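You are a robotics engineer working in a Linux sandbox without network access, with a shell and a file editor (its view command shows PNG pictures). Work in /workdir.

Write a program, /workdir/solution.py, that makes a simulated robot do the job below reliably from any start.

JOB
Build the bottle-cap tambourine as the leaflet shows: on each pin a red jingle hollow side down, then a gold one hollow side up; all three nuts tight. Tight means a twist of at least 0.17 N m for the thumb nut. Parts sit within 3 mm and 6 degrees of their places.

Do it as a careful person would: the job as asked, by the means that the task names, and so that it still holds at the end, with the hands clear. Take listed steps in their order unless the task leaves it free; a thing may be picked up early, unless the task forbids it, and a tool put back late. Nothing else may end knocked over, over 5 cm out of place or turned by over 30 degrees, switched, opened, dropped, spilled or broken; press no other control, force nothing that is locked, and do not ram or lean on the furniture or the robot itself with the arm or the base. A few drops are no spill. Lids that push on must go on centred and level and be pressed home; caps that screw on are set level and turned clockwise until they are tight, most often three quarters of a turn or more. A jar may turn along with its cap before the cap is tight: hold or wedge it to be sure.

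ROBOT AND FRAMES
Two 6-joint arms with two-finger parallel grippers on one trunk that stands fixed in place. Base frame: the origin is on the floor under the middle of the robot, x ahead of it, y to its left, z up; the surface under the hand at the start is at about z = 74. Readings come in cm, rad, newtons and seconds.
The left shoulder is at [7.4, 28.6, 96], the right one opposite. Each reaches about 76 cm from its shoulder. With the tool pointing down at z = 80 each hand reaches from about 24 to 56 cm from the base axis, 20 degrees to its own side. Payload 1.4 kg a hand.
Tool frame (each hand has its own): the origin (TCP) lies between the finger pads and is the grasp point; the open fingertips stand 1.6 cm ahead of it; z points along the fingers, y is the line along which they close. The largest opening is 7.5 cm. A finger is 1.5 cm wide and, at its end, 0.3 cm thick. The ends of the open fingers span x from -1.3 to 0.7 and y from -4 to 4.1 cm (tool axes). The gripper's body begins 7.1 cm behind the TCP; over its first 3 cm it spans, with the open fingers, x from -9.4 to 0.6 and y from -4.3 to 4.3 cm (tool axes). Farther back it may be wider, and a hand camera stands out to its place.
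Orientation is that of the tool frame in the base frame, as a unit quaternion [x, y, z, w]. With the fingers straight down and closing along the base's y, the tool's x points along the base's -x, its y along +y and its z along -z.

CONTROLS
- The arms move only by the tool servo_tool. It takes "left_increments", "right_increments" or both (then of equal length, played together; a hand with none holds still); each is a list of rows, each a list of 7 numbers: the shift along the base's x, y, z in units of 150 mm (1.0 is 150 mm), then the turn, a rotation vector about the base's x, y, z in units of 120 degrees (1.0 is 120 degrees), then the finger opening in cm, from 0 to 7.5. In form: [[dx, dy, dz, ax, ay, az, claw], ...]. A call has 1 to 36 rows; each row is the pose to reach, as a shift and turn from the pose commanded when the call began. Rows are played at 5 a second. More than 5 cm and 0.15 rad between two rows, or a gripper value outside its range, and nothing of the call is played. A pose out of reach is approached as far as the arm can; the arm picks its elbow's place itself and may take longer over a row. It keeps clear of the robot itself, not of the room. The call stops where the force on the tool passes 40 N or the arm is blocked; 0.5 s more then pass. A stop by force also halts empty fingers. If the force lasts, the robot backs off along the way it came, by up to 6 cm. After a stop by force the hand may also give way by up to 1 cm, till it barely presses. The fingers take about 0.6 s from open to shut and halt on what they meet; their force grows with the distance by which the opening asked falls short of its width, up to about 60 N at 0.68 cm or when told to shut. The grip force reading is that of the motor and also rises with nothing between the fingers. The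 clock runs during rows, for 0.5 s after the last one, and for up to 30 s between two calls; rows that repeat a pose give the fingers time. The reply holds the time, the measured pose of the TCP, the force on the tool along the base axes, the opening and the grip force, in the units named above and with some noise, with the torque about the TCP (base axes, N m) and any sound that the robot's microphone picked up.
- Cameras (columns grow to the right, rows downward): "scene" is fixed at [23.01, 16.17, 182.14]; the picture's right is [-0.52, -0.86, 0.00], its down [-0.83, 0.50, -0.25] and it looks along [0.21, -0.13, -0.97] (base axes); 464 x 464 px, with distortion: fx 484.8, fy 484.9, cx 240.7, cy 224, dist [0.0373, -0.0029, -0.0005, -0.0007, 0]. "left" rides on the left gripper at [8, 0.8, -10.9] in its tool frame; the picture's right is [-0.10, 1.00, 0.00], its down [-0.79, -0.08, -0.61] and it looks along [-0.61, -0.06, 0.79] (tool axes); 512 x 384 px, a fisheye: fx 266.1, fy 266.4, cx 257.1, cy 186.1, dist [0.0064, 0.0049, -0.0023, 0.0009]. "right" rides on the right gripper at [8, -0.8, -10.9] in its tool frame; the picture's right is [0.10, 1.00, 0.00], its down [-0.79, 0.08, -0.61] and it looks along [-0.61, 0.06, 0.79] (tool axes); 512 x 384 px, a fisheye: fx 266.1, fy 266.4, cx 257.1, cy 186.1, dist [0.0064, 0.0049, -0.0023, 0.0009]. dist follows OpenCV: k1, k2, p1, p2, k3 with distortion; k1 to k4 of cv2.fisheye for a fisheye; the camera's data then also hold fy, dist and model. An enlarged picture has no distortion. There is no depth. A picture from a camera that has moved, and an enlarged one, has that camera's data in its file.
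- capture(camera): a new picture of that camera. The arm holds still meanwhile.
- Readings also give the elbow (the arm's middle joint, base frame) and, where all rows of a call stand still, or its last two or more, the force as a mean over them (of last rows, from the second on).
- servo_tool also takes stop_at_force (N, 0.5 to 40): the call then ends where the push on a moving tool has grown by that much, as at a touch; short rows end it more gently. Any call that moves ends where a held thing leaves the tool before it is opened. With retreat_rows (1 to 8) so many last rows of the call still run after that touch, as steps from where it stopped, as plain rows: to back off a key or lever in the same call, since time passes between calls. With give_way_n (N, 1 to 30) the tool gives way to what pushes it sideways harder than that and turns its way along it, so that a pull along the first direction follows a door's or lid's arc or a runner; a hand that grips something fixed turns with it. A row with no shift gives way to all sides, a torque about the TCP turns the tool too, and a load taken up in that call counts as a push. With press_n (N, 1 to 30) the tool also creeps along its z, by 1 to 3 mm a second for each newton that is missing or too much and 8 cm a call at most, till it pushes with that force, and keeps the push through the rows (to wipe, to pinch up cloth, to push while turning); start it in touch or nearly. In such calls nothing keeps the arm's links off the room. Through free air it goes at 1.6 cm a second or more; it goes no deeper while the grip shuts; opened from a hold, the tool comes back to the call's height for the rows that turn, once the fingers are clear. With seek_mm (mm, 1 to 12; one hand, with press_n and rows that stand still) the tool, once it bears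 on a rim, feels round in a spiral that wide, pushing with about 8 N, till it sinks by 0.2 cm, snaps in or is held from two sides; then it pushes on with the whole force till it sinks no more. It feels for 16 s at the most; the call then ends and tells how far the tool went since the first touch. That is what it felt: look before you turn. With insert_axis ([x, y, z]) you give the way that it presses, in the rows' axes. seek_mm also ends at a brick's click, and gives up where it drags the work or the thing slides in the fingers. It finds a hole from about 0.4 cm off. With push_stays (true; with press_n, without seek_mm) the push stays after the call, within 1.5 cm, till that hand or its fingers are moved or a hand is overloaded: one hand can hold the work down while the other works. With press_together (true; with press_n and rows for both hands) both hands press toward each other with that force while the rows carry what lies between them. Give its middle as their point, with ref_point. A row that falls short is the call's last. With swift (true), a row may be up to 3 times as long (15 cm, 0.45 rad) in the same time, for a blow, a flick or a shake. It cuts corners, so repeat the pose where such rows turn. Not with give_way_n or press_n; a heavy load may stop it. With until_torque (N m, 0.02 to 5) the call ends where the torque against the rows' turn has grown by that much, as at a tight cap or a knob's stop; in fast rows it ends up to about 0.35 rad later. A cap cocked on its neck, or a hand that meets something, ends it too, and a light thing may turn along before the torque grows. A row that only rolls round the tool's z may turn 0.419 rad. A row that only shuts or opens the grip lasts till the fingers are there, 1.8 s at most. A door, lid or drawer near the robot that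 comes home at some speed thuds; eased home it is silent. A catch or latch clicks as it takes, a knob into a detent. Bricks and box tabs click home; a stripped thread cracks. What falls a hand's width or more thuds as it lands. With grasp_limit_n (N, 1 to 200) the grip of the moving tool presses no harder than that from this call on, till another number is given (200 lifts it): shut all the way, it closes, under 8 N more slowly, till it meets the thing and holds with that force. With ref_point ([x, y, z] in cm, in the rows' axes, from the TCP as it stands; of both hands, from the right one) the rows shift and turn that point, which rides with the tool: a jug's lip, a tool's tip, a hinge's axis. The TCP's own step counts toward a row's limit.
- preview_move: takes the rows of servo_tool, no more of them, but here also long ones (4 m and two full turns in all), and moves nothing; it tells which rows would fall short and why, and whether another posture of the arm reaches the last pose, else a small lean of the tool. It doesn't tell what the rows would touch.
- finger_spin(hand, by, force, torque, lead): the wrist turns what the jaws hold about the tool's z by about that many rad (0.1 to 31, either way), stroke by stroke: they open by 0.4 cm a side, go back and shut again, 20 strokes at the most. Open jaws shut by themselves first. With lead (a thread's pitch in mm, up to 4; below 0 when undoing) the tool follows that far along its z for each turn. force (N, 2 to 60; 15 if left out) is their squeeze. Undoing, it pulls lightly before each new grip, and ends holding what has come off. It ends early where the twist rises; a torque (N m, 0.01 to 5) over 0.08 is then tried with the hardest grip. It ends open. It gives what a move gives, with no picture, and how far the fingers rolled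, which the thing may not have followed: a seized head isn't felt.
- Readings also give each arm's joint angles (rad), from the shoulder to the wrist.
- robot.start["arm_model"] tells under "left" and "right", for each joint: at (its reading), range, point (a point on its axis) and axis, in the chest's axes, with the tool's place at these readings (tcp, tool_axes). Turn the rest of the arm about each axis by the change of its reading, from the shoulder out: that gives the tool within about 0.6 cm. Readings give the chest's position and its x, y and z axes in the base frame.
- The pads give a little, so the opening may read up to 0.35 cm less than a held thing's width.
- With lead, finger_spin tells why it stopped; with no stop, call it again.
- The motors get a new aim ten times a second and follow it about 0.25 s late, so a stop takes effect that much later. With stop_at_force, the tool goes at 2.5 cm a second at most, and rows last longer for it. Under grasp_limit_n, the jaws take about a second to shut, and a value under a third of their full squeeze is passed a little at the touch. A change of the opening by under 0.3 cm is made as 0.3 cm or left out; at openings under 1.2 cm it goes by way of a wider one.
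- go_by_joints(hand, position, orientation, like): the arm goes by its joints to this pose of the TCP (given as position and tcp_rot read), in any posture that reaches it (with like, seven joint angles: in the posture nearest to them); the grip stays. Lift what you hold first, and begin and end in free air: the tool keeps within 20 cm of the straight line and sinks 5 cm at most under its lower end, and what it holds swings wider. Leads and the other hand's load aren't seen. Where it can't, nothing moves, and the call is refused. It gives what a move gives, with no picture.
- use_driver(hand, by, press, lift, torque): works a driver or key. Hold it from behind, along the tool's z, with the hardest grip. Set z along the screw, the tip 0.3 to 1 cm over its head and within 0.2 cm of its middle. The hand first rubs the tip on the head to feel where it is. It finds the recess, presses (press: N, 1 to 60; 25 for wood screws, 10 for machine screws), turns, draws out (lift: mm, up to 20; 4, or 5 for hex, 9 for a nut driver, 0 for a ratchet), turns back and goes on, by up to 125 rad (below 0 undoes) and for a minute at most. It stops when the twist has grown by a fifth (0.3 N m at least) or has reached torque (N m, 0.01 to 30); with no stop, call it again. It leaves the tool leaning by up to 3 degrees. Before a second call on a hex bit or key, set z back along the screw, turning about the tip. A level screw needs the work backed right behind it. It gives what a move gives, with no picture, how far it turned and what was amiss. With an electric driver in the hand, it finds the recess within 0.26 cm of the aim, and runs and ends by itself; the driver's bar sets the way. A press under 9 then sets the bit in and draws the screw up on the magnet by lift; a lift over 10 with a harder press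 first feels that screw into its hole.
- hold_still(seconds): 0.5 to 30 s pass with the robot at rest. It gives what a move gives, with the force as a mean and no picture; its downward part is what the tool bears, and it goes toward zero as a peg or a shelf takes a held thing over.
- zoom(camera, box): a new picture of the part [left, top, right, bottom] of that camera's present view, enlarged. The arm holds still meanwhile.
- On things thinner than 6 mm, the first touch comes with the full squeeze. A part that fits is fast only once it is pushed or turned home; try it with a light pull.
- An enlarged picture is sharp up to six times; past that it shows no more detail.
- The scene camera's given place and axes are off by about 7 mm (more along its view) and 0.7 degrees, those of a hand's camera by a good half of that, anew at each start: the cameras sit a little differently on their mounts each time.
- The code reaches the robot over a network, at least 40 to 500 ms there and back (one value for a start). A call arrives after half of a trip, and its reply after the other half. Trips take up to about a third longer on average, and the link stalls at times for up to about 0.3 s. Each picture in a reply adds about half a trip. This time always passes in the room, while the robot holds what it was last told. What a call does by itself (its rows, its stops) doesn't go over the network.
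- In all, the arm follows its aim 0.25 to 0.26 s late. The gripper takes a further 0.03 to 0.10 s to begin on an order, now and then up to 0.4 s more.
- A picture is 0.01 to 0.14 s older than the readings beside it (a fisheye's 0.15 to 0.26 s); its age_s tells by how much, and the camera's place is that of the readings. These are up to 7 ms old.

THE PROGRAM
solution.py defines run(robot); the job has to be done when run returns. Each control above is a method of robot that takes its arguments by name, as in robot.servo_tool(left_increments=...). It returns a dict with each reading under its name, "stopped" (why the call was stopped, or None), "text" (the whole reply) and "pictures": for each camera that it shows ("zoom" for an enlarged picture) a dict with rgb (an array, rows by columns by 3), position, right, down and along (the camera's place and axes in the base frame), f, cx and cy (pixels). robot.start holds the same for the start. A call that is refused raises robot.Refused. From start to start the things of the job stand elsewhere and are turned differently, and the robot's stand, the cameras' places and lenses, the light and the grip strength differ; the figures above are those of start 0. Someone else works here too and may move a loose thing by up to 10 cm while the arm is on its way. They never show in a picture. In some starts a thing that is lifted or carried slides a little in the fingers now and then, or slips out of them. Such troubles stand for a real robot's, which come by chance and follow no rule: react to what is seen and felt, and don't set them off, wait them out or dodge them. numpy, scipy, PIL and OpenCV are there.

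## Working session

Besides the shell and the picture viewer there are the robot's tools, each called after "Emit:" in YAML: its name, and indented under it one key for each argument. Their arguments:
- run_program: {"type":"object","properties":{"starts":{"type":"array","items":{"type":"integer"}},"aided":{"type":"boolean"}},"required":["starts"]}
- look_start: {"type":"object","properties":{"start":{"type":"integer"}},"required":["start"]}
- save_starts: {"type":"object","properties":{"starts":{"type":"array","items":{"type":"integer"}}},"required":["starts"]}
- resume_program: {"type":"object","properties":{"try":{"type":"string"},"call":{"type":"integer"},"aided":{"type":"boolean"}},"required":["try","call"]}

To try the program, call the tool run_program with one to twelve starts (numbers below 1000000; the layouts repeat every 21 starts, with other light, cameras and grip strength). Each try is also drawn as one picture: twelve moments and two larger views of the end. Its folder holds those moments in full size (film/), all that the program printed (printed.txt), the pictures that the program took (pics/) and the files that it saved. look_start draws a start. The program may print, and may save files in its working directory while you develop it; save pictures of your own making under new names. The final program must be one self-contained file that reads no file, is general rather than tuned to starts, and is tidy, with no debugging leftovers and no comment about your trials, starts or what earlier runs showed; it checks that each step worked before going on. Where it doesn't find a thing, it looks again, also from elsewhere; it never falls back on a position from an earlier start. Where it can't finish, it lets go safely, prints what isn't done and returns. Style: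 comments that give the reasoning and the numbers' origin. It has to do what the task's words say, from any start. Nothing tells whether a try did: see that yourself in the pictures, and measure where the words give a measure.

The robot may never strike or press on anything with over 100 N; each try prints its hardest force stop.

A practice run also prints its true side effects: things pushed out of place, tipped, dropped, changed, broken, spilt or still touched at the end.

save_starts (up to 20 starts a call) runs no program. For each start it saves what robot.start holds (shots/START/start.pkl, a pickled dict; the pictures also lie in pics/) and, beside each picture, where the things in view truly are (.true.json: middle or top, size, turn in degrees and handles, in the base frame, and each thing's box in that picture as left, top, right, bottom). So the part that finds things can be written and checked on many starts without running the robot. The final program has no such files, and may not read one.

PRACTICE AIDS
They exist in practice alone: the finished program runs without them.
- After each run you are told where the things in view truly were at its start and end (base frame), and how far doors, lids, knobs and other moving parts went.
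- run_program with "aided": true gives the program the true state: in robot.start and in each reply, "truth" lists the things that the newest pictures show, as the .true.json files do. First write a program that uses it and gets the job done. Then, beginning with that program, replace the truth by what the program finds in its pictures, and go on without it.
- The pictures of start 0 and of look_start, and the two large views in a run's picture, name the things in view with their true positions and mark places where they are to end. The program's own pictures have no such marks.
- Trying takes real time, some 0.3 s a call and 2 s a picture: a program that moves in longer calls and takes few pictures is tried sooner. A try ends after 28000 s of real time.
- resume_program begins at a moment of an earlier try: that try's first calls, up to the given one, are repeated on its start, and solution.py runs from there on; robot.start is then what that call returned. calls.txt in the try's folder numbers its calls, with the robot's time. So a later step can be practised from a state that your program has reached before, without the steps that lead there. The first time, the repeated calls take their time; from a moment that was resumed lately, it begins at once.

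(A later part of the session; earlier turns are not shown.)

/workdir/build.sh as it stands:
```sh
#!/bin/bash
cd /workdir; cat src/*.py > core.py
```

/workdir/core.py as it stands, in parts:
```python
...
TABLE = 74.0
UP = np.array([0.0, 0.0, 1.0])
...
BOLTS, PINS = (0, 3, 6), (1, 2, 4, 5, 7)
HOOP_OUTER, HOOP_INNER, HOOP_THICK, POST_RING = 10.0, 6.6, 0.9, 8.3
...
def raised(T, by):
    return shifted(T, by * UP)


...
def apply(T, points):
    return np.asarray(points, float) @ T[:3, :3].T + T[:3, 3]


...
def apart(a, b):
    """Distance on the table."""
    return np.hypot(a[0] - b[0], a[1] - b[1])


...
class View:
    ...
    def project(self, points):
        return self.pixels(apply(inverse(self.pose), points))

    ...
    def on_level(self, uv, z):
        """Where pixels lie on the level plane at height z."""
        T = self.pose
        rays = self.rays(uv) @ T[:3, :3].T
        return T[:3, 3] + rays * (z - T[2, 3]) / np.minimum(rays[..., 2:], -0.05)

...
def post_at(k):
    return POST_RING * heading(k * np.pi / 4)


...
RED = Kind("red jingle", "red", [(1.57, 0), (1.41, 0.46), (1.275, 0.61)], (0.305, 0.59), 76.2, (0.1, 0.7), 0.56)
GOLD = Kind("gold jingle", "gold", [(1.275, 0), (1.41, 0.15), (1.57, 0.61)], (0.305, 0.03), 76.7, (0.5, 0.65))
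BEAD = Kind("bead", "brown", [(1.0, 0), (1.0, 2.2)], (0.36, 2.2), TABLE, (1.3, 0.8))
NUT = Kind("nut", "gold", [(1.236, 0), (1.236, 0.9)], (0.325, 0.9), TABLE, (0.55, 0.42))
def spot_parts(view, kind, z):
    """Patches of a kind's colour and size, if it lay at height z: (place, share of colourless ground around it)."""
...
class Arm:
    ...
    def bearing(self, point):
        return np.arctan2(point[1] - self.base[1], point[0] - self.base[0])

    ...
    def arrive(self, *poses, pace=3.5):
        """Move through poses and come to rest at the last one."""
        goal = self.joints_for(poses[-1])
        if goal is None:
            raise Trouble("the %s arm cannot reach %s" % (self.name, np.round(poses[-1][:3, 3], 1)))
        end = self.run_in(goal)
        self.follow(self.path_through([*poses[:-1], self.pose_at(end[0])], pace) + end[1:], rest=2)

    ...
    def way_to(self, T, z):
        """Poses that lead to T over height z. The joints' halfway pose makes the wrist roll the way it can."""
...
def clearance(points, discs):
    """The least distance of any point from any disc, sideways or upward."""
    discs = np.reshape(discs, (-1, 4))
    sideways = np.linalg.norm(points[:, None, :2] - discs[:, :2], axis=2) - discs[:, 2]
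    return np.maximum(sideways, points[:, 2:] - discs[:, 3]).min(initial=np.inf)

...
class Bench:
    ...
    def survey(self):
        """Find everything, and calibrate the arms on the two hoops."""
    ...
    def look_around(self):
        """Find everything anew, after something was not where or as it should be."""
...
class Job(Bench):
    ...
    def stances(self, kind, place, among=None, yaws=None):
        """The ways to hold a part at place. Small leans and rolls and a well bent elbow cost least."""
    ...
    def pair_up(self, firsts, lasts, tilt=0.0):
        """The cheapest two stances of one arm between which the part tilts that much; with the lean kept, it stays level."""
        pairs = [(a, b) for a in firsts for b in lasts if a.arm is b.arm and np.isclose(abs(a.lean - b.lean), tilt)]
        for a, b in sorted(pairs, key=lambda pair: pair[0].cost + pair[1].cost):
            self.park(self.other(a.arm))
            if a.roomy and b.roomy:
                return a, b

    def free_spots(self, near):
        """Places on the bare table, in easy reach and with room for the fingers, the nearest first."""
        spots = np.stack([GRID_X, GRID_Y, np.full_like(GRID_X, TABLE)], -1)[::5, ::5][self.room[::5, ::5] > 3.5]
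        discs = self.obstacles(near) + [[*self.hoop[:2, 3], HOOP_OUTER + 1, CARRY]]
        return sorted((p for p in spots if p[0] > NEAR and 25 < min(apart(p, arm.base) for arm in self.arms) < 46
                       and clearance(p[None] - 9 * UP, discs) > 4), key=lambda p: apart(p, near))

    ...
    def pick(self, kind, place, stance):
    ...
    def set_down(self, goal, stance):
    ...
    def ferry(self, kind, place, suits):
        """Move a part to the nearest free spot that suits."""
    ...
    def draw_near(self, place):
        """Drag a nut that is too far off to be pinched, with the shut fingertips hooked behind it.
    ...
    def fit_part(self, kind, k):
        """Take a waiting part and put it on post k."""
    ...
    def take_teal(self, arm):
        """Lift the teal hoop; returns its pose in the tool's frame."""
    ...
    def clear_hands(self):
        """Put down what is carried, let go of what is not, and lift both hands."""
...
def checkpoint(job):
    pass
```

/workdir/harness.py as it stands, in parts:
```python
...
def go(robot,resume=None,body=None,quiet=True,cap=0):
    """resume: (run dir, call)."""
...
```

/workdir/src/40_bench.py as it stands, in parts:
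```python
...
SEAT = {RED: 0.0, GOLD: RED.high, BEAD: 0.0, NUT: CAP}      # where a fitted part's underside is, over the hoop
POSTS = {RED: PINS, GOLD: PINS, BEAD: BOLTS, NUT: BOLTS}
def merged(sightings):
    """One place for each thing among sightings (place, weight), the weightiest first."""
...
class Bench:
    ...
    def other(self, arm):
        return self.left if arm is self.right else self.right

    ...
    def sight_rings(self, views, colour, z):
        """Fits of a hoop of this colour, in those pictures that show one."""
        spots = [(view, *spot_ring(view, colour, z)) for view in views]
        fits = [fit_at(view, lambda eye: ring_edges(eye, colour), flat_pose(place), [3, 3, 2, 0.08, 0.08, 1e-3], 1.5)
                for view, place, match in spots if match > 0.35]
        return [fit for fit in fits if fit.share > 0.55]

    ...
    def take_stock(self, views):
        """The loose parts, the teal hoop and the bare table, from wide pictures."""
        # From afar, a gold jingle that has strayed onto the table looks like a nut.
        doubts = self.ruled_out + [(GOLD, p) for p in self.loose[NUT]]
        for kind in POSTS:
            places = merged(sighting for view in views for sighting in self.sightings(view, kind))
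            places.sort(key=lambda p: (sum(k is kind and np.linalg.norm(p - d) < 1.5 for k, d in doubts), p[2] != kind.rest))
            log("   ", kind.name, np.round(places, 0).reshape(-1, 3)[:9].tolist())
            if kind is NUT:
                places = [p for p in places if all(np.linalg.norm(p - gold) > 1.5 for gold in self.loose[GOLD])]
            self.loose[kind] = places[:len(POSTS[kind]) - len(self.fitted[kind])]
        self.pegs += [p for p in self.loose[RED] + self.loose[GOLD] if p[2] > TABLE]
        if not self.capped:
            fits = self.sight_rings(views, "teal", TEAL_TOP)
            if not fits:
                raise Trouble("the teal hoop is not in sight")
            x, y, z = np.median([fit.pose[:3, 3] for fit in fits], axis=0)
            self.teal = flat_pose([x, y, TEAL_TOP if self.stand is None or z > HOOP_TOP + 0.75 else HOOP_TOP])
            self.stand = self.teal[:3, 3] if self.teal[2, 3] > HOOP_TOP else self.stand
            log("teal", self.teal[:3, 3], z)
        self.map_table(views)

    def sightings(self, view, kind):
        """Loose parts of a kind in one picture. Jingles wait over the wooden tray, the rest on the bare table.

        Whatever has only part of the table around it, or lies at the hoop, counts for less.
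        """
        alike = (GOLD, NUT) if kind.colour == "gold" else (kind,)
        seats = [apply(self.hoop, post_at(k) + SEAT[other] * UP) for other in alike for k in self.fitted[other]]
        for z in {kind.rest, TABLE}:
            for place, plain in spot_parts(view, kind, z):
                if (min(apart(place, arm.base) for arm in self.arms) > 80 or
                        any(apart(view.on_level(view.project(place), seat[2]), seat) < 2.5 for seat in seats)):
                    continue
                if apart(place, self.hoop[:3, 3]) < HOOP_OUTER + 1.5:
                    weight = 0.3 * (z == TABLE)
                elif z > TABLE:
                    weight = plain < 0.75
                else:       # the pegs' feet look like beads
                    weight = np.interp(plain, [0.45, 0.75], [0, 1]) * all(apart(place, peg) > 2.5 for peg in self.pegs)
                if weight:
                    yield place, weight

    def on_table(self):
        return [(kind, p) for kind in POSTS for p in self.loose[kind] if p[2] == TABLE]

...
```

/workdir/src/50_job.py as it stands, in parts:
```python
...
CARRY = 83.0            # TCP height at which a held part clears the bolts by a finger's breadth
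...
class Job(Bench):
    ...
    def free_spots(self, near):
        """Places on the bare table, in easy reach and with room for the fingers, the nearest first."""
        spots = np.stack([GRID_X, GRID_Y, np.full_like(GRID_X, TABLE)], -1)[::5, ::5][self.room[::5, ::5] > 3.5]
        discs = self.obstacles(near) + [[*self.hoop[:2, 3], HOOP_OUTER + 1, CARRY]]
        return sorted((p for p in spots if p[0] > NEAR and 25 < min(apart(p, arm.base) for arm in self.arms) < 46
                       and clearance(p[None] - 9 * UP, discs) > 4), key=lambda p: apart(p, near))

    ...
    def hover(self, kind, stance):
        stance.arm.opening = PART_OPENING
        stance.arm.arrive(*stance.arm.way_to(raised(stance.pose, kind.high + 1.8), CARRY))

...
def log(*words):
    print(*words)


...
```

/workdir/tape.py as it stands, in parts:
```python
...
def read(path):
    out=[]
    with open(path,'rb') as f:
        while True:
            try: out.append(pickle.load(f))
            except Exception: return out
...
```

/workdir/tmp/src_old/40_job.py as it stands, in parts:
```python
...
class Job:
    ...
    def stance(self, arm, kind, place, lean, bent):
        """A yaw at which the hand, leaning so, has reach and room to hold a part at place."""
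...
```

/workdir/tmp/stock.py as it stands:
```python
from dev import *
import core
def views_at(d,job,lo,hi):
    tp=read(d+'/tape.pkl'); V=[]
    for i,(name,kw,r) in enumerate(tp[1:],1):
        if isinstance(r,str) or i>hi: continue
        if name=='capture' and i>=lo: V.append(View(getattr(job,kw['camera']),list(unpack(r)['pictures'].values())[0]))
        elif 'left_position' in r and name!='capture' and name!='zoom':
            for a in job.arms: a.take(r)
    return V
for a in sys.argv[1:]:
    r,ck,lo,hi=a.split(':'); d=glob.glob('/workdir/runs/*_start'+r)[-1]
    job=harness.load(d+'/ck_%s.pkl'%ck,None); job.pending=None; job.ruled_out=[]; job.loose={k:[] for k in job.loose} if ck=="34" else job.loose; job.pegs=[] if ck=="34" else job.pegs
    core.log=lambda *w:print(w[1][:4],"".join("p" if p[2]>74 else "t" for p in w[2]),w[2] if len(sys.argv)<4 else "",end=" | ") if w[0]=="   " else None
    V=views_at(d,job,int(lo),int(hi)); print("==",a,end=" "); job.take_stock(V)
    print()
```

View /workdir/tmp/m.png

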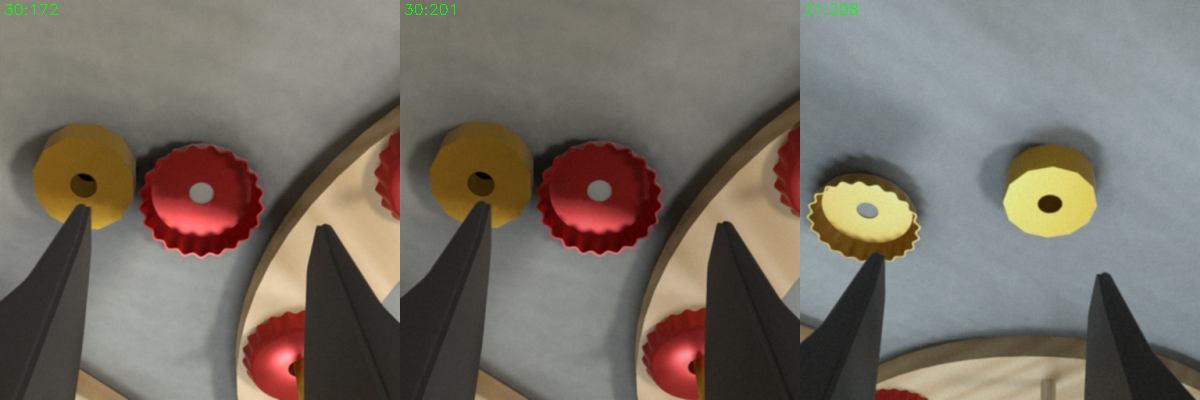

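```bash
cd /workdir; python - <<'E'
B='src/40_bench.py'
s=open(B).read()
def cut(a,b,new):
    global s
    i=s.index(a); j=s.index(b,i); s=s[:i]+new+s[j:]
cut('        # From afar, a gold jingle','        if not self.capped:\n            fits = self.sight_rings(views, "teal"','''        # From afar, a gold jingle that has strayed onto the table looks like a nut.
        doubts = self.ruled_out + [(GOLD, p) for p in self.loose[NUT]]
        on_pegs = {kind: merged(seen for view in views for seen in self.seen_on_pegs(view, kind)) for kind in (RED, GOLD)}
        self.pegs = self.pegs or on_pegs[RED][:len(PINS)] + on_pegs[GOLD][:len(PINS)]
        for kind in POSTS:
            places = on_pegs.get(kind, []) + merged(seen for view in views for seen in self.seen_on_table(view, kind))
            places.sort(key=lambda p: sum(k is kind and np.linalg.norm(p - d) < 1.5 for k, d in doubts))
            log("   ", kind.name, np.round(places, 0).reshape(-1, 3)[:9].tolist())
            if kind is NUT:
                places = [p for p in places if all(np.linalg.norm(p - gold) > 1.5 for gold in self.loose[GOLD])]
            self.loose[kind] = places[:len(POSTS[kind]) - len(self.fitted[kind])]
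''')
cut('    def sightings(','    def on_table(','''    def in_range(self, place):
        return min(apart(place, arm.base) for arm in self.arms) < 80

    def seen_on_pegs(self, view, kind):
        """Jingles that wait on the tray have wood around them."""
        return [(place, 1) for place, plain in spot_parts(view, kind, kind.rest)
                if plain < 0.75 and self.in_range(place) and apart(place, self.hoop[:3, 3]) > HOOP_OUTER + 1.5]

    def seen_on_table(self, view, kind):
        """Parts on the table, weighted by how much bare table is around them. What is on a peg or post isn't one."""
        alike = (GOLD, NUT) if kind.colour == "gold" else (kind,)
        taken = [apply(self.hoop, post_at(k) + SEAT[other] * UP) for other in alike for k in self.fitted[other]]
        taken += [peg - 0.7 * (kind is BEAD) * UP for peg in self.pegs]      # the pegs' feet look like beads
        for place, plain in spot_parts(view, kind, TABLE):
            uv = view.project(place + kind.high / 2 * UP)
            if self.in_range(place) and all(apart(view.on_level(uv, other[2] + 0.3), other) > 2.2 for other in taken):
                yield place, np.interp(plain, [0.5, 0.75], [0.05, 1])

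''')
open(B,'w').write(s)
J='src/50_job.py'
s=open(J).read()
s=s.replace('''        stance.arm.arrive(*stance.arm.way_to(raised(stance.pose, kind.high + 1.8), CARRY))''','''        stance.arm.arrive(*stance.arm.way_to(raised(stance.pose, kind.high + 1.8), CARRY))''')
s=s.replace("clearance(p[None] - 9 * UP, discs) > 4)","clearance(p[None] - 9 * UP, discs) > 5)")
open(J,'w').write(s)
E
./build.sh; ./py tmp/stock.py 30:201:173:199 21:208:175:206 | tr -d ' ' | sed 's/\.0//g'; ./py tmp/stock.py $(for s in 21 26 29 30 32 33 35 37 38 39 40 41 1; do echo $s:34:1:34; done)
```

```text
==30:201:173:199redpt[[38,-25,76],[39,-25,74]]|goldpppppttt[[54,-29,77],[57,-25,77],[59,-20,77],[52,-34,77],[61,-16,77],[49,-46,74],[38,-36,74],[39,-27,74]]|beadtttttt[[61,19,74],[36,14,74],[36,20,74],[43,-20,74],[36,-19,74],[42,86,74]]|nutttt[[49,-46,74],[38,-36,74],[39,-27,74]]|
==21:208:175:206red[]|goldppppptttt[[50,-24,77],[50,-29,77],[50,-34,77],[51,-39,77],[30,-16,77],[35,-18,74],[59,-30,74],[34,-28,74],[31,-14,74]]|beadtttttt[[34,29,74],[38,19,74],[30,43,74],[52,-6,74],[52,1,74],[37,-3,74]]|nuttttt[[59,-30,74],[34,-28,74],[35,-18,74],[31,-14,74]]|
== 21:34:1:34 red  ppppp  | gold pppppttt  | bead ttt  | nut ttt  | 
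== 26:34:1:34 red  ppppp  | gold pppppttt  | bead ttttttttt  | nut ttt  | 
== 29:34:1:34 red  ppppp  | gold pppppttt  | bead tttttt  | nut ttt  | 
== 30:34:1:34 red  ppppp  | gold ppppppttt  | bead ttttt  | nut ttt  | 
== 32:34:1:34 red  ppppp  | gold ppppppttt  | bead ttt  | nut ttt  | 
== 33:34:1:34 red  ppppp  | gold pppppttt  | bead ttt  | nut ttt  | 
== 35:34:1:34 red  ppppp  | gold pppppttt  | bead tttt  | nut ttt  | 
== 37:34:1:34 red  ppppp  | gold pppppttt  | bead tttt  | nut ttt  | 
== 38:34:1:34 red  ppppp  | gold ppppptttt  | bead ttt  | nut tttt  | 
== 39:34:1:34 red  ppppp  | gold pppppttt  | bead tttt  | nut ttt  | 
== 40:34:1:34 red  ppppp  | gold pppppttt  | bead ttt  | nut ttt  | 
== 41:34:1:34 red  ppppp  | gold pppppttt  | bead tttt  | nut ttt  | 
== 1:34:1:34 red  ppppp  | gold pppppttt  | bead ttt  | nut ttt  | 
```

```bash
cd /workdir; cat > solution.py <<'E'
import sys; sys.path.insert(0,'/workdir')
import harness, core, traceback
from core import *
def attempt(job,name,f):
    core.log('TEST',name)
    for n in range(3):
        try:
            if n: job.clear_hands(); job.look_around()
            f(); core.checkpoint(job); return
        except Trouble as t: core.log('TROUBLE',name,t); core.checkpoint(job)
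        except Exception: core.log('TROUBLE BUG',traceback.format_exc()); break
    job.clear_hands()
def far(job):
    for p in list(job.loose[NUT]):
        if apart(p,job.right.base)>62:
            if apart(p,job.right.base)>64 or not job.stances(NUT,p): p=job.draw_near(p)
            if not job.stances(NUT,p): p=job.draw_near(p)
            job.ferry(NUT,p,lambda spot:True)
def lay(job,h):
    p=min(job.loose[BEAD],key=lambda p:abs(apart(p,job.left.base)-38))
    among=[(job.left,-0.35),(job.left,0.8)]
    for spot in job.free_spots(p)[:30]:
        plan=job.pair_up(job.stances(BEAD,p,among),job.stances(BEAD,spot,among,[job.left.bearing(spot)+(h%5-2)*0.35]),1.15)
        if plan: job.pick(BEAD,p,plan[0]); job.set_down(spot,plan[1]); job.loose[BEAD]=job.loose[BEAD][-1:]; return
def bead(job):
    p=job.loose[BEAD][0] if len(job.loose[BEAD])==1 else min(job.loose[BEAD],key=lambda p:apart(p,job.last))
    job.last=p
    try: job.ferry(BEAD,p,lambda s:True)
    finally: job.last=job.loose[BEAD][-1]
def stray(job,kind):
    job.ferry(kind,job.loose[kind][0],lambda s:True)
def refit(job,kind):
    job.loose[kind]=[p for p in job.loose[kind] if p[2]==TABLE]; job.fit_part(kind,1)
def body(job):
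    h=int(round(sum(job.left.robot.start['left_position'])*100))
    job.survey(); core.checkpoint(job)
    attempt(job,'far',lambda:far(job))
    attempt(job,'lay',lambda:lay(job,h))
    attempt(job,'bead',lambda:bead(job))
    attempt(job,'stray',lambda:(stray(job,RED),stray(job,GOLD),job.look_around()))
    attempt(job,'red',lambda:refit(job,RED))
    attempt(job,'gold',lambda:refit(job,GOLD))
    attempt(job,'teal',lambda:(job.take_teal(job.left),job.clear_hands()))
def run(robot):
    harness.go(robot,cap=20,body=body)
E
./py -c "import solution"
```

```text
(no output)
```

Emit:
run_program:
  starts: [56,58,59,60,61,44,79,100,77,80,50,51]

```text
start 56: the program ran to its end; ended at 596 s after 273 calls; force stops 0; side effects: none; picture: runs/027_start56/film.png
truly, at the start (base frame, cm): pinned hoop middle [60.2, 6.4, 76.6], turned 36.0 degrees; teal hoop middle [63.0, 34.7, 75.9], turned -81.0 degrees; red jingle middle [47.3, -13.3, 76.5], turned -87.0 degrees; gold jingle middle [52.9, -13.0, 77.0], turned -87.0 degrees; red jingle middle [47.6, -18.5, 76.5], turned -64.0 degrees; gold jingle middle [53.2, -18.2, 77.0], turned -64.0 degrees; red jingle middle [47.8, -23.7, 76.5], turned -41.0 degrees; gold jingle middle [53.4, -23.4, 77.0], turned -41.0 degrees; red jingle middle [48.1, -28.9, 76.5], turned -18.0 degrees; gold jingle middle [53.7, -28.6, 77.0], turned -18.0 degrees; red jingle middle [48.4, -34.1, 76.5], turned 5.0 degrees; gold jingle middle [53.9, -33.8, 77.0], turned 5.0 degrees; spacer bead middle [47.4, 25.2, 75.1], turned -162.0 degrees; spacer bead middle [40.2, 45.3, 75.1], turned 80.0 degrees; spacer bead middle [40.8, 18.8, 75.1], turned 120.0 degrees; thumb nut middle [62.8, -40.3, 74.4], turned -172.0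 degrees
truly, at the end (base frame, cm): pinned hoop middle [46.7, 1.0, 76.6], turned 38.0 degrees; teal hoop middle [62.8, 34.3, 75.9], turned -83.0 degrees; red jingle middle [53.4, 5.9, 75.2], turned -71.0 degrees; gold jingle middle [53.4, 5.9, 75.9], turned -51.0 degrees; red jingle middle [47.6, -18.5, 76.5], turned -64.0 degrees; gold jingle middle [53.1, -18.2, 77.0], turned -64.0 degrees; red jingle middle [47.8, -23.7, 76.5], turned -41.0 degrees; gold jingle middle [53.4, -23.4, 77.0], turned -41.0 degrees; red jingle middle [48.1, -28.9, 76.5], turned -18.0 degrees; gold jingle middle [53.7, -28.6, 77.0], turned -18.0 degrees; red jingle middle [48.3, -34.1, 76.5], turned 5.0 degrees; gold jingle middle [53.9, -33.8, 77.0], turned 5.0 degrees; spacer bead middle [47.4, 25.2, 75.1], turned -162.0 degrees; spacer bead middle [39.6, 45.8, 75.1], turned 74.0 degrees; spacer bead middle [40.8, 18.8, 75.1], turned 120.0 degrees; thumb nut middle [62.8, -40.3, 74.4], turned -172.0 degrees

start 58: the program ran to its end; ended at 595 s after 254 calls; force stops 0; side effects: none; picture: runs/027_start58/film.png
truly, at the start (base frame, cm): pinned hoop middle [52.7, -10.9, 76.6], turned -80.0 degrees; teal hoop middle [65.0, 21.2, 75.9], turned -98.0 degrees; red jingle middle [46.2, -31.3, 76.5], turned -95.0 degrees; gold jingle middle [51.7, -31.7, 77.0], turned -95.0 degrees; red jingle middle [45.7, -36.5, 76.5], turned -72.0 degrees; gold jingle middle [51.3, -36.9, 77.0], turned -72.0 degrees; red jingle middle [45.3, -41.6, 76.5], turned -49.0 degrees; gold jingle middle [50.9, -42.1, 77.0], turned -49.0 degrees; red jingle middle [44.9, -46.8, 76.5], turned -26.0 degrees; gold jingle middle [50.5, -47.3, 77.0], turned -26.0 degrees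; red jingle middle [44.5, -52.0, 76.5], turned -3.0 degrees; gold jingle middle [50.1, -52.5, 77.0], turned -3.0 degrees; spacer bead middle [49.2, 12.0, 75.1], turned 9.0 degrees; spacer bead middle [56.6, 4.7, 75.1], turned 17.0 degrees; spacer bead middle [39.0, 30.6, 75.1], turned -43.0 degrees; thumb nut middle [71.7, -53.0, 74.4], turned 56.0 degrees
truly, at the end (base frame, cm): pinned hoop middle [46.2, -7.5, 76.6], turned -81.0 degrees; teal hoop middle [64.7, 21.2, 75.9], turned -98.0 degrees; red jingle middle [46.1, -31.3, 76.5], turned -95.0 degrees; gold jingle middle [51.7, -31.7, 77.0], turned -95.0 degrees; red jingle middle [47.4, -15.8, 75.2], turned -34.0 degrees; gold jingle middle [47.6, -15.7, 75.9], turned -44.0 degrees; red jingle middle [45.3, -41.6, 76.5], turned -49.0 degrees; gold jingle middle [50.9, -42.1, 77.0], turned -49.0 degrees; red jingle middle [44.9, -46.8, 76.5], turned -26.0 degrees; gold jingle middle [50.4, -47.3, 77.0], turned -26.0 degrees; red jingle middle [44.5, -52.0, 76.5], turned -3.0 degrees; gold jingle middle [50.0, -52.4, 77.0], turned -3.0 degrees; spacer bead middle [48.0, 11.2, 75.1], turned 34.0 degrees; spacer bead middle [56.6, 4.7, 75.1], turned 17.0 degrees; spacer bead middle [38.0, 31.4, 75.1], turned -155.0 degrees; thumb nut middle [38.3, -61.1, 74.4], turned 25.0 degrees

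start 59: the program ran to its end; ended at 711 s after 292 calls; force stops 0; side effects: none; picture: runs/027_start59/film.png
truly, at the start (base frame, cm): pinned hoop middle [44.7, 5.5, 76.6], turned -6.0 degrees; teal hoop middle [49.8, 34.8, 75.9], turned -75.0 degrees; red jingle middle [44.9, -14.7, 76.5], turned -88.0 degrees; gold jingle middle [50.5, -14.4, 77.0], turned -88.0 degrees; red jingle middle [45.1, -19.8, 76.5], turned -65.0 degrees; gold jingle middle [50.7, -19.6, 77.0], turned -65.0 degrees; red jingle middle [45.3, -25.0, 76.5], turned -42.0 degrees; gold jingle middle [50.9, -24.8, 77.0], turned -42.0 degrees; red jingle middle [45.5, -30.2, 76.5], turned -19.0 degrees; gold jingle middle [51.1, -30.0, 77.0], turned -19.0 degrees; red jingle middle [45.7, -35.4, 76.5], turned 4.0 degrees; gold jingle middle [51.3, -35.2, 77.0], turned 4.0 degrees; spacer bead middle [33.5, 29.6, 75.1], turned 3.0 degrees; spacer bead middle [30.8, 21.6, 75.1], turned 179.0 degrees; spacer bead middle [27.3, 26.3, 75.1], turned 147.0 degrees; thumb nut middle [58.4, -39.7, 74.4], turned 119.0 degrees
truly, at the end (base frame, cm): pinned hoop middle [37.7, 5.0, 76.6], turned -8.0 degrees; teal hoop middle [49.8, 34.6, 75.9], turned -77.0 degrees; red jingle middle [45.9, 4.0, 75.2], turned -70.0 degrees; gold jingle middle [46.0, 4.0, 75.9], turned -66.0 degrees; red jingle middle [45.1, -19.9, 76.5], turned -65.0 degrees; gold jingle middle [50.7, -19.7, 77.0], turned -65.0 degrees; red jingle middle [45.3, -25.1, 76.5], turned -42.0 degrees; gold jingle middle [50.9, -24.8, 77.0], turned -42.0 degrees; red jingle middle [45.5, -30.3, 76.5], turned -19.0 degrees; gold jingle middle [51.1, -30.0, 77.0], turned -19.0 degrees; red jingle middle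 [45.7, -35.5, 76.5], turned 4.0 degrees; gold jingle middle [51.3, -35.2, 77.0], turned 4.0 degrees; spacer bead middle [35.1, 37.6, 75.1], turned 7.0 degrees; spacer bead middle [30.8, 21.6, 75.1], turned 179.0 degrees; spacer bead middle [33.4, 29.2, 75.1], turned 98.0 degrees; thumb nut middle [58.4, -39.7, 74.4], turned 119.0 degrees

start 60: the program ran to its end; ended at 574 s after 268 calls; force stops 0; side effects: none; picture: runs/027_start60/film.png
truly, at the start (base frame, cm): pinned hoop middle [55.1, 1.0, 76.6], turned 93.0 degrees; teal hoop middle [62.7, 24.5, 75.9], turned -88.0 degrees; red jingle middle [49.1, -26.3, 76.5], turned -94.0 degrees; gold jingle middle [54.7, -26.8, 77.0], turned -94.0 degrees; red jingle middle [48.7, -31.5, 76.5], turned -71.0 degrees; gold jingle middle [54.3, -32.0, 77.0], turned -71.0 degrees; red jingle middle [48.3, -36.7, 76.5], turned -48.0 degrees; gold jingle middle [53.9, -37.1, 77.0], turned -48.0 degrees; red jingle middle [47.9, -41.9, 76.5], turned -25.0 degrees; gold jingle middle [53.5, -42.3, 77.0], turned -25.0 degrees; red jingle middle [47.5, -47.1, 76.5], turned -2.0 degrees; gold jingle middle [53.1, -47.5, 77.0], turned -2.0 degrees; spacer bead middle [47.7, 27.4, 75.1], turned 119.0 degrees; spacer bead middle [58.3, 42.3, 75.1], turned 68.0 degrees; spacer bead middle [38.6, -13.7, 75.1], turned -43.0 degrees; thumb nut middle [68.4, -13.5, 74.4], turned 124.0 degrees
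truly, at the end (base frame, cm): pinned hoop middle [46.2, -2.4, 76.6], turned 93.0 degrees; teal hoop middle [62.6, 24.5, 75.9], turned -88.0 degrees; red jingle middle [45.8, 5.9, 75.2], turned -59.0 degrees; gold jingle middle [54.7, -26.8, 77.0], turned -94.0 degrees; red jingle middle [48.7, -31.5, 76.5], turned -71.0 degrees; gold jingle middle [45.9, 6.0, 75.9], turned -27.0 degrees; red jingle middle [48.3, -36.7, 76.5], turned -48.0 degrees; gold jingle middle [53.9, -37.1, 77.0], turned -48.0 degrees; red jingle middle [47.9, -41.9, 76.5], turned -25.0 degrees; gold jingle middle [53.5, -42.3, 77.0], turned -25.0 degrees; red jingle middle [47.5, -47.1, 76.5], turned -2.0 degrees; gold jingle middle [53.1, -47.5, 77.0], turned -2.0 degrees; spacer bead middle [48.0, 27.5, 75.1], turned 121.0 degrees; spacer bead middle [38.6, -13.7, 75.1], turned -43.0 degrees; thumb nut middle [40.0, 12.4, 74.4], turned 176.0 degrees; thumb nut middle [49.7, -16.6, 74.4], turned -40.0 degrees

start 61: the program ran to its end; ended at 565 s after 264 calls; force stops 0; side effects: none; picture: runs/027_start61/film.png
truly, at the start (base frame, cm): pinned hoop middle [51.5, 3.1, 76.6], turned -66.0 degrees; teal hoop middle [50.8, 37.3, 75.9], turned -74.0 degrees; red jingle middle [47.8, -17.5, 76.5], turned -87.0 degrees; gold jingle middle [53.4, -17.2, 77.0], turned -87.0 degrees; red jingle middle [48.1, -22.7, 76.5], turned -64.0 degrees; gold jingle middle [53.7, -22.4, 77.0], turned -64.0 degrees; red jingle middle [48.4, -27.9, 76.5], turned -41.0 degrees; gold jingle middle [54.0, -27.6, 77.0], turned -41.0 degrees; red jingle middle [48.7, -33.1, 76.5], turned -18.0 degrees; gold jingle middle [54.2, -32.8, 77.0], turned -18.0 degrees; red jingle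 middle [48.9, -38.2, 76.5], turned 5.0 degrees; gold jingle middle [54.5, -37.9, 77.0], turned 5.0 degrees; spacer bead middle [44.3, 21.5, 75.1], turned 157.0 degrees; spacer bead middle [34.9, 42.8, 75.1], turned 137.0 degrees; spacer bead middle [29.0, 20.0, 75.1], turned -7.0 degrees; thumb nut middle [68.3, -30.4, 74.4], turned 30.0 degrees
truly, at the end (base frame, cm): pinned hoop middle [41.6, 1.8, 76.6], turned -64.0 degrees; teal hoop middle [50.9, 37.3, 75.9], turned -74.0 degrees; red jingle middle [45.4, -5.7, 75.2], turned -72.0 degrees; gold jingle middle [45.4, -5.6, 75.9], turned -71.0 degrees; red jingle middle [48.0, -22.7, 76.5], turned -64.0 degrees; gold jingle middle [53.6, -22.4, 77.0], turned -64.0 degrees; red jingle middle [48.3, -27.9, 76.5], turned -41.0 degrees; gold jingle middle [53.9, -27.5, 77.0], turned -41.0 degrees; red jingle middle [40.2, -41.8, 74.3], turned -33.0 degrees; gold jingle middle [47.3, -47.1, 74.3], turned -37.0 degrees; red jingle middle [48.9, -38.2, 76.5], turned 5.0 degrees; gold jingle middle [54.5, -37.9, 77.0], turned 5.0 degrees; spacer bead middle [44.5, 20.7, 75.1], turned 155.0 degrees; spacer bead middle [34.9, 42.8, 75.1], turned 137.0 degrees; spacer bead middle [29.0, 20.0, 75.1], turned -7.0 degrees; thumb nut middle [68.3, -30.4, 74.4], turned 30.0 degrees

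start 44: the program ran to its end; ended at 605 s after 262 calls; force stops 0; side effects: none; picture: runs/027_start44/film.png
truly, at the start (base frame, cm): pinned hoop middle [47.2, 4.2, 76.6], turned -81.0 degrees; teal hoop middle [49.8, 28.9, 75.9], turned -91.0 degrees; red jingle middle [48.5, -14.8, 76.5], turned -88.0 degrees; gold jingle middle [54.1, -14.6, 77.0], turned -88.0 degrees; red jingle middle [48.7, -20.0, 76.5], turned -65.0 degrees; gold jingle middle [54.3, -19.8, 77.0], turned -65.0 degrees; red jingle middle [48.9, -25.2, 76.5], turned -42.0 degrees; gold jingle middle [54.5, -25.0, 77.0], turned -42.0 degrees; red jingle middle [49.1, -30.4, 76.5], turned -19.0 degrees; gold jingle middle [54.7, -30.2, 77.0], turned -19.0 degrees; red jingle middle [49.3, -35.6, 76.5], turned 4.0 degrees; gold jingle middle [54.9, -35.4, 77.0], turned 4.0 degrees; spacer bead middle [34.3, 26.6, 75.1], turned 158.0 degrees; spacer bead middle [47.6, 43.1, 75.1], turned 81.0 degrees; spacer bead middle [31.4, -3.7, 75.1], turned -160.0 degrees; thumb nut middle [68.5, -33.6, 74.4], turned -40.0 degrees
truly, at the end (base frame, cm): pinned hoop middle [42.6, 0.7, 76.6], turned -80.0 degrees; teal hoop middle [49.6, 28.6, 75.9], turned -93.0 degrees; red jingle middle [48.5, -14.8, 76.5], turned -88.0 degrees; gold jingle middle [54.1, -14.6, 77.0], turned -88.0 degrees; red jingle middle [44.2, -7.4, 75.2], turned -46.0 degrees; gold jingle middle [54.3, -19.8, 77.0], turned -65.0 degrees; red jingle middle [48.9, -25.2, 76.5], turned -42.0 degrees; gold jingle middle [54.5, -25.0, 77.0], turned -42.0 degrees; red jingle middle [49.1, -30.4, 76.5], turned -19.0 degrees; gold jingle middle [54.7, -30.2, 77.0], turned -19.0 degrees; red jingle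 middle [49.3, -35.6, 76.5], turned 4.0 degrees; gold jingle middle [44.2, -7.4, 75.9], turned 42.0 degrees; spacer bead middle [34.3, 26.6, 75.1], turned 158.0 degrees; spacer bead middle [47.6, 43.1, 75.1], turned 81.0 degrees; spacer bead middle [29.4, -9.0, 75.1], turned 12.0 degrees; thumb nut middle [46.3, -45.7, 74.4], turned -58.0 degrees

start 79: the program ran to its end; ended at 546 s after 260 calls; force stops 0; side effects: none; picture: runs/027_start79/film.png
truly, at the start (base frame, cm): pinned hoop middle [52.6, -11.0, 76.6], turned -80.0 degrees; teal hoop middle [65.0, 21.1, 75.9], turned -98.0 degrees; red jingle middle [46.2, -31.3, 76.5], turned -95.0 degrees; gold jingle middle [51.7, -31.7, 77.0], turned -95.0 degrees; red jingle middle [45.7, -36.5, 76.5], turned -72.0 degrees; gold jingle middle [51.3, -36.9, 77.0], turned -72.0 degrees; red jingle middle [45.3, -41.7, 76.5], turned -49.0 degrees; gold jingle middle [50.9, -42.1, 77.0], turned -49.0 degrees; red jingle middle [44.9, -46.8, 76.5], turned -26.0 degrees; gold jingle middle [50.5, -47.3, 77.0], turned -26.0 degrees; red jingle middle [44.5, -52.0, 76.5], turned -3.0 degrees; gold jingle middle [50.0, -52.5, 77.0], turned -3.0 degrees; spacer bead middle [49.2, 12.0, 75.1], turned 8.0 degrees; spacer bead middle [56.6, 4.6, 75.1], turned 17.0 degrees; spacer bead middle [39.0, 30.6, 75.1], turned -43.0 degrees; thumb nut middle [71.6, -53.1, 74.4], turned 56.0 degrees
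truly, at the end (base frame, cm): pinned hoop middle [46.1, -7.4, 76.6], turned -80.0 degrees; teal hoop middle [64.9, 21.2, 75.9], turned -98.0 degrees; red jingle middle [47.6, -15.5, 75.2], turned -61.0 degrees; gold jingle middle [47.6, -15.5, 75.9], turned -74.0 degrees; red jingle middle [45.7, -36.5, 76.5], turned -72.0 degrees; gold jingle middle [51.3, -36.9, 77.0], turned -72.0 degrees; red jingle middle [45.3, -41.7, 76.5], turned -49.0 degrees; gold jingle middle [50.9, -42.1, 77.0], turned -49.0 degrees; red jingle middle [44.9, -46.9, 76.5], turned -26.0 degrees; gold jingle middle [50.4, -47.3, 77.0], turned -26.0 degrees; red jingle middle [44.4, -52.0, 76.5], turned -3.0 degrees; gold jingle middle [50.0, -52.5, 77.0], turned -3.0 degrees; spacer bead middle [48.1, 11.2, 75.1], turned 6.0 degrees; spacer bead middle [56.6, 4.6, 75.1], turned 17.0 degrees; spacer bead middle [37.9, 31.4, 75.1], turned -155.0 degrees; thumb nut middle [38.4, -60.7, 74.4], turned 26.0 degrees

start 100: the program ran to its end; ended at 570 s after 257 calls; force stops 0; side effects: none; picture: runs/027_start100/film.png
truly, at the start (base frame, cm): pinned hoop middle [52.6, -11.0, 76.6], turned -80.0 degrees; teal hoop middle [65.0, 21.1, 75.9], turned -98.0 degrees; red jingle middle [46.2, -31.3, 76.5], turned -95.0 degrees; gold jingle middle [51.7, -31.7, 77.0], turned -95.0 degrees; red jingle middle [45.7, -36.5, 76.5], turned -72.0 degrees; gold jingle middle [51.3, -36.9, 77.0], turned -72.0 degrees; red jingle middle [45.3, -41.7, 76.5], turned -49.0 degrees; gold jingle middle [50.9, -42.1, 77.0], turned -49.0 degrees; red jingle middle [44.9, -46.8, 76.5], turned -26.0 degrees; gold jingle middle [50.5, -47.3, 77.0], turned -26.0 degrees;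 red jingle middle [44.5, -52.0, 76.5], turned -3.0 degrees; gold jingle middle [50.0, -52.5, 77.0], turned -3.0 degrees; spacer bead middle [49.2, 12.0, 75.1], turned 8.0 degrees; spacer bead middle [56.6, 4.6, 75.1], turned 17.0 degrees; spacer bead middle [39.0, 30.6, 75.1], turned -43.0 degrees; thumb nut middle [71.6, -53.1, 74.4], turned 56.0 degrees
truly, at the end (base frame, cm): pinned hoop middle [46.0, -7.3, 76.6], turned -81.0 degrees; teal hoop middle [64.8, 21.2, 75.9], turned -98.0 degrees; red jingle middle [47.5, -15.4, 75.2], turned -66.0 degrees; gold jingle middle [51.7, -31.7, 77.0], turned -95.0 degrees; red jingle middle [45.7, -36.5, 76.5], turned -72.0 degrees; gold jingle middle [47.5, -15.5, 75.9], turned -45.0 degrees; red jingle middle [45.3, -41.7, 76.5], turned -49.0 degrees; gold jingle middle [50.8, -42.1, 77.0], turned -49.0 degrees; red jingle middle [44.9, -46.8, 76.5], turned -26.0 degrees; gold jingle middle [50.4, -47.3, 77.0], turned -26.0 degrees; red jingle middle [44.4, -52.0, 76.5], turned -3.0 degrees; gold jingle middle [50.0, -52.5, 77.0], turned -3.0 degrees; spacer bead middle [49.2, 12.0, 75.1], turned 8.0 degrees; spacer bead middle [56.6, 4.6, 75.1], turned 17.0 degrees; spacer bead middle [38.7, 31.3, 75.1], turned -155.0 degrees; thumb nut middle [38.3, -61.0, 74.4], turned 25.0 degrees

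start 77: the program ran to its end; ended at 621 s after 289 calls; force stops 0; side effects: none; picture: runs/027_start77/film.png
truly, at the start (base frame, cm): pinned hoop middle [60.2, 6.4, 76.6], turned 36.0 degrees; teal hoop middle [63.0, 34.7, 75.9], turned -81.0 degrees; red jingle middle [47.3, -13.3, 76.5], turned -87.0 degrees; gold jingle middle [52.9, -13.0, 77.0], turned -87.0 degrees; red jingle middle [47.6, -18.5, 76.5], turned -64.0 degrees; gold jingle middle [53.2, -18.2, 77.0], turned -64.0 degrees; red jingle middle [47.8, -23.7, 76.5], turned -41.0 degrees; gold jingle middle [53.4, -23.4, 77.0], turned -41.0 degrees; red jingle middle [48.1, -28.9, 76.5], turned -18.0 degrees; gold jingle middle [53.7, -28.6, 77.0], turned -18.0 degrees; red jingle middle [48.4, -34.1, 76.5], turned 5.0 degrees; gold jingle middle [53.9, -33.8, 77.0], turned 5.0 degrees; spacer bead middle [47.4, 25.2, 75.1], turned -162.0 degrees; spacer bead middle [40.2, 45.3, 75.1], turned 80.0 degrees; spacer bead middle [40.8, 18.8, 75.1], turned 120.0 degrees; thumb nut middle [62.8, -40.3, 74.4], turned -172.0 degrees
truly, at the end (base frame, cm): pinned hoop middle [46.6, 1.3, 76.6], turned 38.0 degrees; teal hoop middle [62.9, 34.4, 75.9], turned -82.0 degrees; red jingle middle [47.3, -13.3, 76.5], turned -87.0 degrees; gold jingle middle [52.9, -13.0, 77.0], turned -87.0 degrees; red jingle middle [53.2, 6.3, 75.2], turned -27.0 degrees; gold jingle middle [38.2, -31.6, 74.3], turned -81.0 degrees; red jingle middle [47.8, -23.7, 76.5], turned -41.0 degrees; gold jingle middle [53.4, -23.4, 77.0], turned -41.0 degrees; red jingle middle [48.1, -28.9, 76.5], turned -18.0 degrees; gold jingle middle [53.7, -28.6, 77.0], turned -18.0 degrees; red jingle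 middle [48.3, -34.1, 76.5], turned 5.0 degrees; gold jingle middle [53.9, -33.8, 77.0], turned 5.0 degrees; spacer bead middle [47.3, 25.6, 75.1], turned -162.0 degrees; spacer bead middle [39.4, 45.3, 75.1], turned 92.0 degrees; spacer bead middle [40.8, 18.8, 75.1], turned 120.0 degrees; thumb nut middle [62.8, -40.3, 74.4], turned -172.0 degrees

start 80: the program ran to its end; ended at 558 s after 241 calls; force stops 0; side effects: none; picture: runs/027_start80/film.png
truly, at the start (base frame, cm): pinned hoop middle [44.7, 5.5, 76.6], turned -6.0 degrees; teal hoop middle [49.8, 34.8, 75.9], turned -75.0 degrees; red jingle middle [44.9, -14.7, 76.5], turned -88.0 degrees; gold jingle middle [50.5, -14.4, 77.0], turned -88.0 degrees; red jingle middle [45.1, -19.8, 76.5], turned -65.0 degrees; gold jingle middle [50.7, -19.6, 77.0], turned -65.0 degrees; red jingle middle [45.3, -25.0, 76.5], turned -42.0 degrees; gold jingle middle [50.9, -24.8, 77.0], turned -42.0 degrees; red jingle middle [45.5, -30.2, 76.5], turned -19.0 degrees; gold jingle middle [51.1, -30.0, 77.0], turned -19.0 degrees; red jingle middle [45.7, -35.4, 76.5], turned 4.0 degrees; gold jingle middle [51.3, -35.2, 77.0], turned 4.0 degrees; spacer bead middle [33.5, 29.6, 75.1], turned 3.0 degrees; spacer bead middle [30.8, 21.6, 75.1], turned 179.0 degrees; spacer bead middle [27.3, 26.3, 75.1], turned 147.0 degrees; thumb nut middle [58.4, -39.7, 74.4], turned 119.0 degrees
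truly, at the end (base frame, cm): pinned hoop middle [37.4, 5.1, 76.6], turned -8.0 degrees; teal hoop middle [49.7, 34.5, 75.9], turned -77.0 degrees; red jingle middle [45.6, 4.1, 75.2], turned -66.0 degrees; gold jingle middle [50.5, -14.5, 77.0], turned -88.0 degrees; red jingle middle [45.1, -19.9, 76.5], turned -65.0 degrees; gold jingle middle [50.7, -19.7, 77.0], turned -65.0 degrees; red jingle middle [45.3, -25.1, 76.5], turned -42.0 degrees; gold jingle middle [45.7, 4.1, 75.9], turned -6.0 degrees; red jingle middle [45.5, -30.3, 76.5], turned -19.0 degrees; gold jingle middle [51.1, -30.0, 77.0], turned -19.0 degrees; red jingle middle [45.7, -35.4, 76.5], turned 4.0 degrees; gold jingle middle [51.3, -35.2, 77.0], turned 4.0 degrees; spacer bead middle [32.4, 29.0, 75.1], turned 155.0 degrees; spacer bead middle [30.8, 21.6, 75.1], turned 179.0 degrees; spacer bead middle [33.8, 34.1, 75.1], turned -77.0 degrees; thumb nut middle [58.4, -39.7, 74.4], turned 119.0 degrees

start 50: the program ran to its end; ended at 526 s after 233 calls; force stops 0; side effects: none; picture: runs/027_start50/film.png
truly, at the start (base frame, cm): pinned hoop middle [42.0, 7.8, 76.6], turned 166.0 degrees; teal hoop middle [50.3, 34.9, 75.9], turned -80.0 degrees; red jingle middle [46.9, -16.9, 76.5], turned -84.0 degrees; gold jingle middle [52.4, -16.3, 77.0], turned -84.0 degrees; red jingle middle [47.4, -22.1, 76.5], turned -61.0 degrees; gold jingle middle [53.0, -21.5, 77.0], turned -61.0 degrees; red jingle middle [48.0, -27.3, 76.5], turned -38.0 degrees; gold jingle middle [53.6, -26.7, 77.0], turned -38.0 degrees; red jingle middle [48.6, -32.4, 76.5], turned -15.0 degrees; gold jingle middle [54.1, -31.8, 77.0], turned -15.0 degrees; red jingle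 middle [49.1, -37.6, 76.5], turned 8.0 degrees; gold jingle middle [54.7, -37.0, 77.0], turned 8.0 degrees; spacer bead middle [40.7, 51.4, 75.1], turned -64.0 degrees; spacer bead middle [31.0, 35.6, 75.1], turned -162.0 degrees; spacer bead middle [57.9, 6.5, 75.1], turned -142.0 degrees; thumb nut middle [38.0, -26.5, 74.4], turned -45.0 degrees
truly, at the end (base frame, cm): pinned hoop middle [41.2, 1.4, 76.6], turned 167.0 degrees; teal hoop middle [49.9, 34.8, 75.9], turned -81.0 degrees; red jingle middle [46.9, -16.9, 76.5], turned -84.0 degrees; gold jingle middle [52.4, -16.3, 77.0], turned -84.0 degrees; red jingle middle [47.4, -22.1, 76.5], turned -61.0 degrees; gold jingle middle [53.0, -21.5, 77.0], turned -61.0 degrees; red jingle middle [48.0, -27.3, 76.5], turned -38.0 degrees; gold jingle middle [53.5, -26.7, 77.0], turned -38.0 degrees; red jingle middle [48.5, -32.4, 76.5], turned -15.0 degrees; gold jingle middle [33.2, 3.4, 75.9], turned 35.0 degrees; red jingle middle [33.2, 3.3, 75.2], turned 10.0 degrees; gold jingle middle [54.6, -37.0, 77.0], turned 8.0 degrees; spacer bead middle [40.7, 52.2, 75.1], turned -80.0 degrees; spacer bead middle [31.0, 35.6, 75.1], turned -162.0 degrees; spacer bead middle [57.9, 6.5, 75.1], turned -142.0 degrees; thumb nut middle [38.0, -26.5, 74.4], turned -45.0 degrees

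start 51: the program ran to its end; ended at 557 s after 272 calls; force stops 0; side effects: none; picture: runs/027_start51/film.png
truly, at the start (base frame, cm): pinned hoop middle [50.5, 5.1, 76.6], turned -87.0 degrees; teal hoop middle [57.4, 38.0, 75.9], turned -47.0 degrees; red jingle middle [56.6, -12.2, 76.5], turned -117.0 degrees; gold jingle middle [61.6, -14.7, 77.0], turned -117.0 degrees; red jingle middle [54.3, -16.8, 76.5], turned -94.0 degrees; gold jingle middle [59.3, -19.4, 77.0], turned -94.0 degrees; red jingle middle [51.9, -21.4, 76.5], turned -71.0 degrees; gold jingle middle [56.9, -24.0, 77.0], turned -71.0 degrees; red jingle middle [49.6, -26.1, 76.5], turned -48.0 degrees; gold jingle middle [54.5, -28.6, 77.0], turned -48.0 degrees; red jingle middle [47.2, -30.7, 76.5], turned -25.0 degrees; gold jingle middle [52.2, -33.3, 77.0], turned -25.0 degrees; spacer bead middle [60.4, 19.7, 75.1], turned -166.0 degrees; spacer bead middle [35.3, 20.7, 75.1], turned 42.0 degrees; spacer bead middle [36.1, 13.8, 75.1], turned 164.0 degrees; thumb nut middle [49.4, -45.2, 74.4], turned 145.0 degrees
truly, at the end (base frame, cm): pinned hoop middle [42.6, -0.3, 76.6], turned -88.0 degrees; teal hoop middle [57.3, 38.1, 75.9], turned -46.0 degrees; red jingle middle [56.6, -12.2, 76.5], turned -117.0 degrees; gold jingle middle [61.6, -14.7, 77.0], turned -117.0 degrees; red jingle middle [54.3, -16.8, 76.5], turned -94.0 degrees; gold jingle middle [59.3, -19.4, 77.0], turned -94.0 degrees; red jingle middle [51.9, -21.4, 76.5], turned -71.0 degrees; gold jingle middle [56.9, -24.0, 77.0], turned -71.0 degrees; red jingle middle [42.9, -8.6, 75.2], turned -20.0 degrees; gold jingle middle [42.9, -8.6, 75.9], turned -19.0 degrees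; red jingle middle [47.2, -30.7, 76.5], turned -25.0 degrees; gold jingle middle [52.2, -33.3, 77.0], turned -25.0 degrees; spacer bead middle [60.4, 19.7, 75.1], turned -166.0 degrees; spacer bead middle [35.3, 20.7, 75.1], turned 42.0 degrees; spacer bead middle [34.2, 10.1, 75.1], turned 153.0 degrees; thumb nut middle [49.4, -45.2, 74.4], turned 145.0 degrees
```

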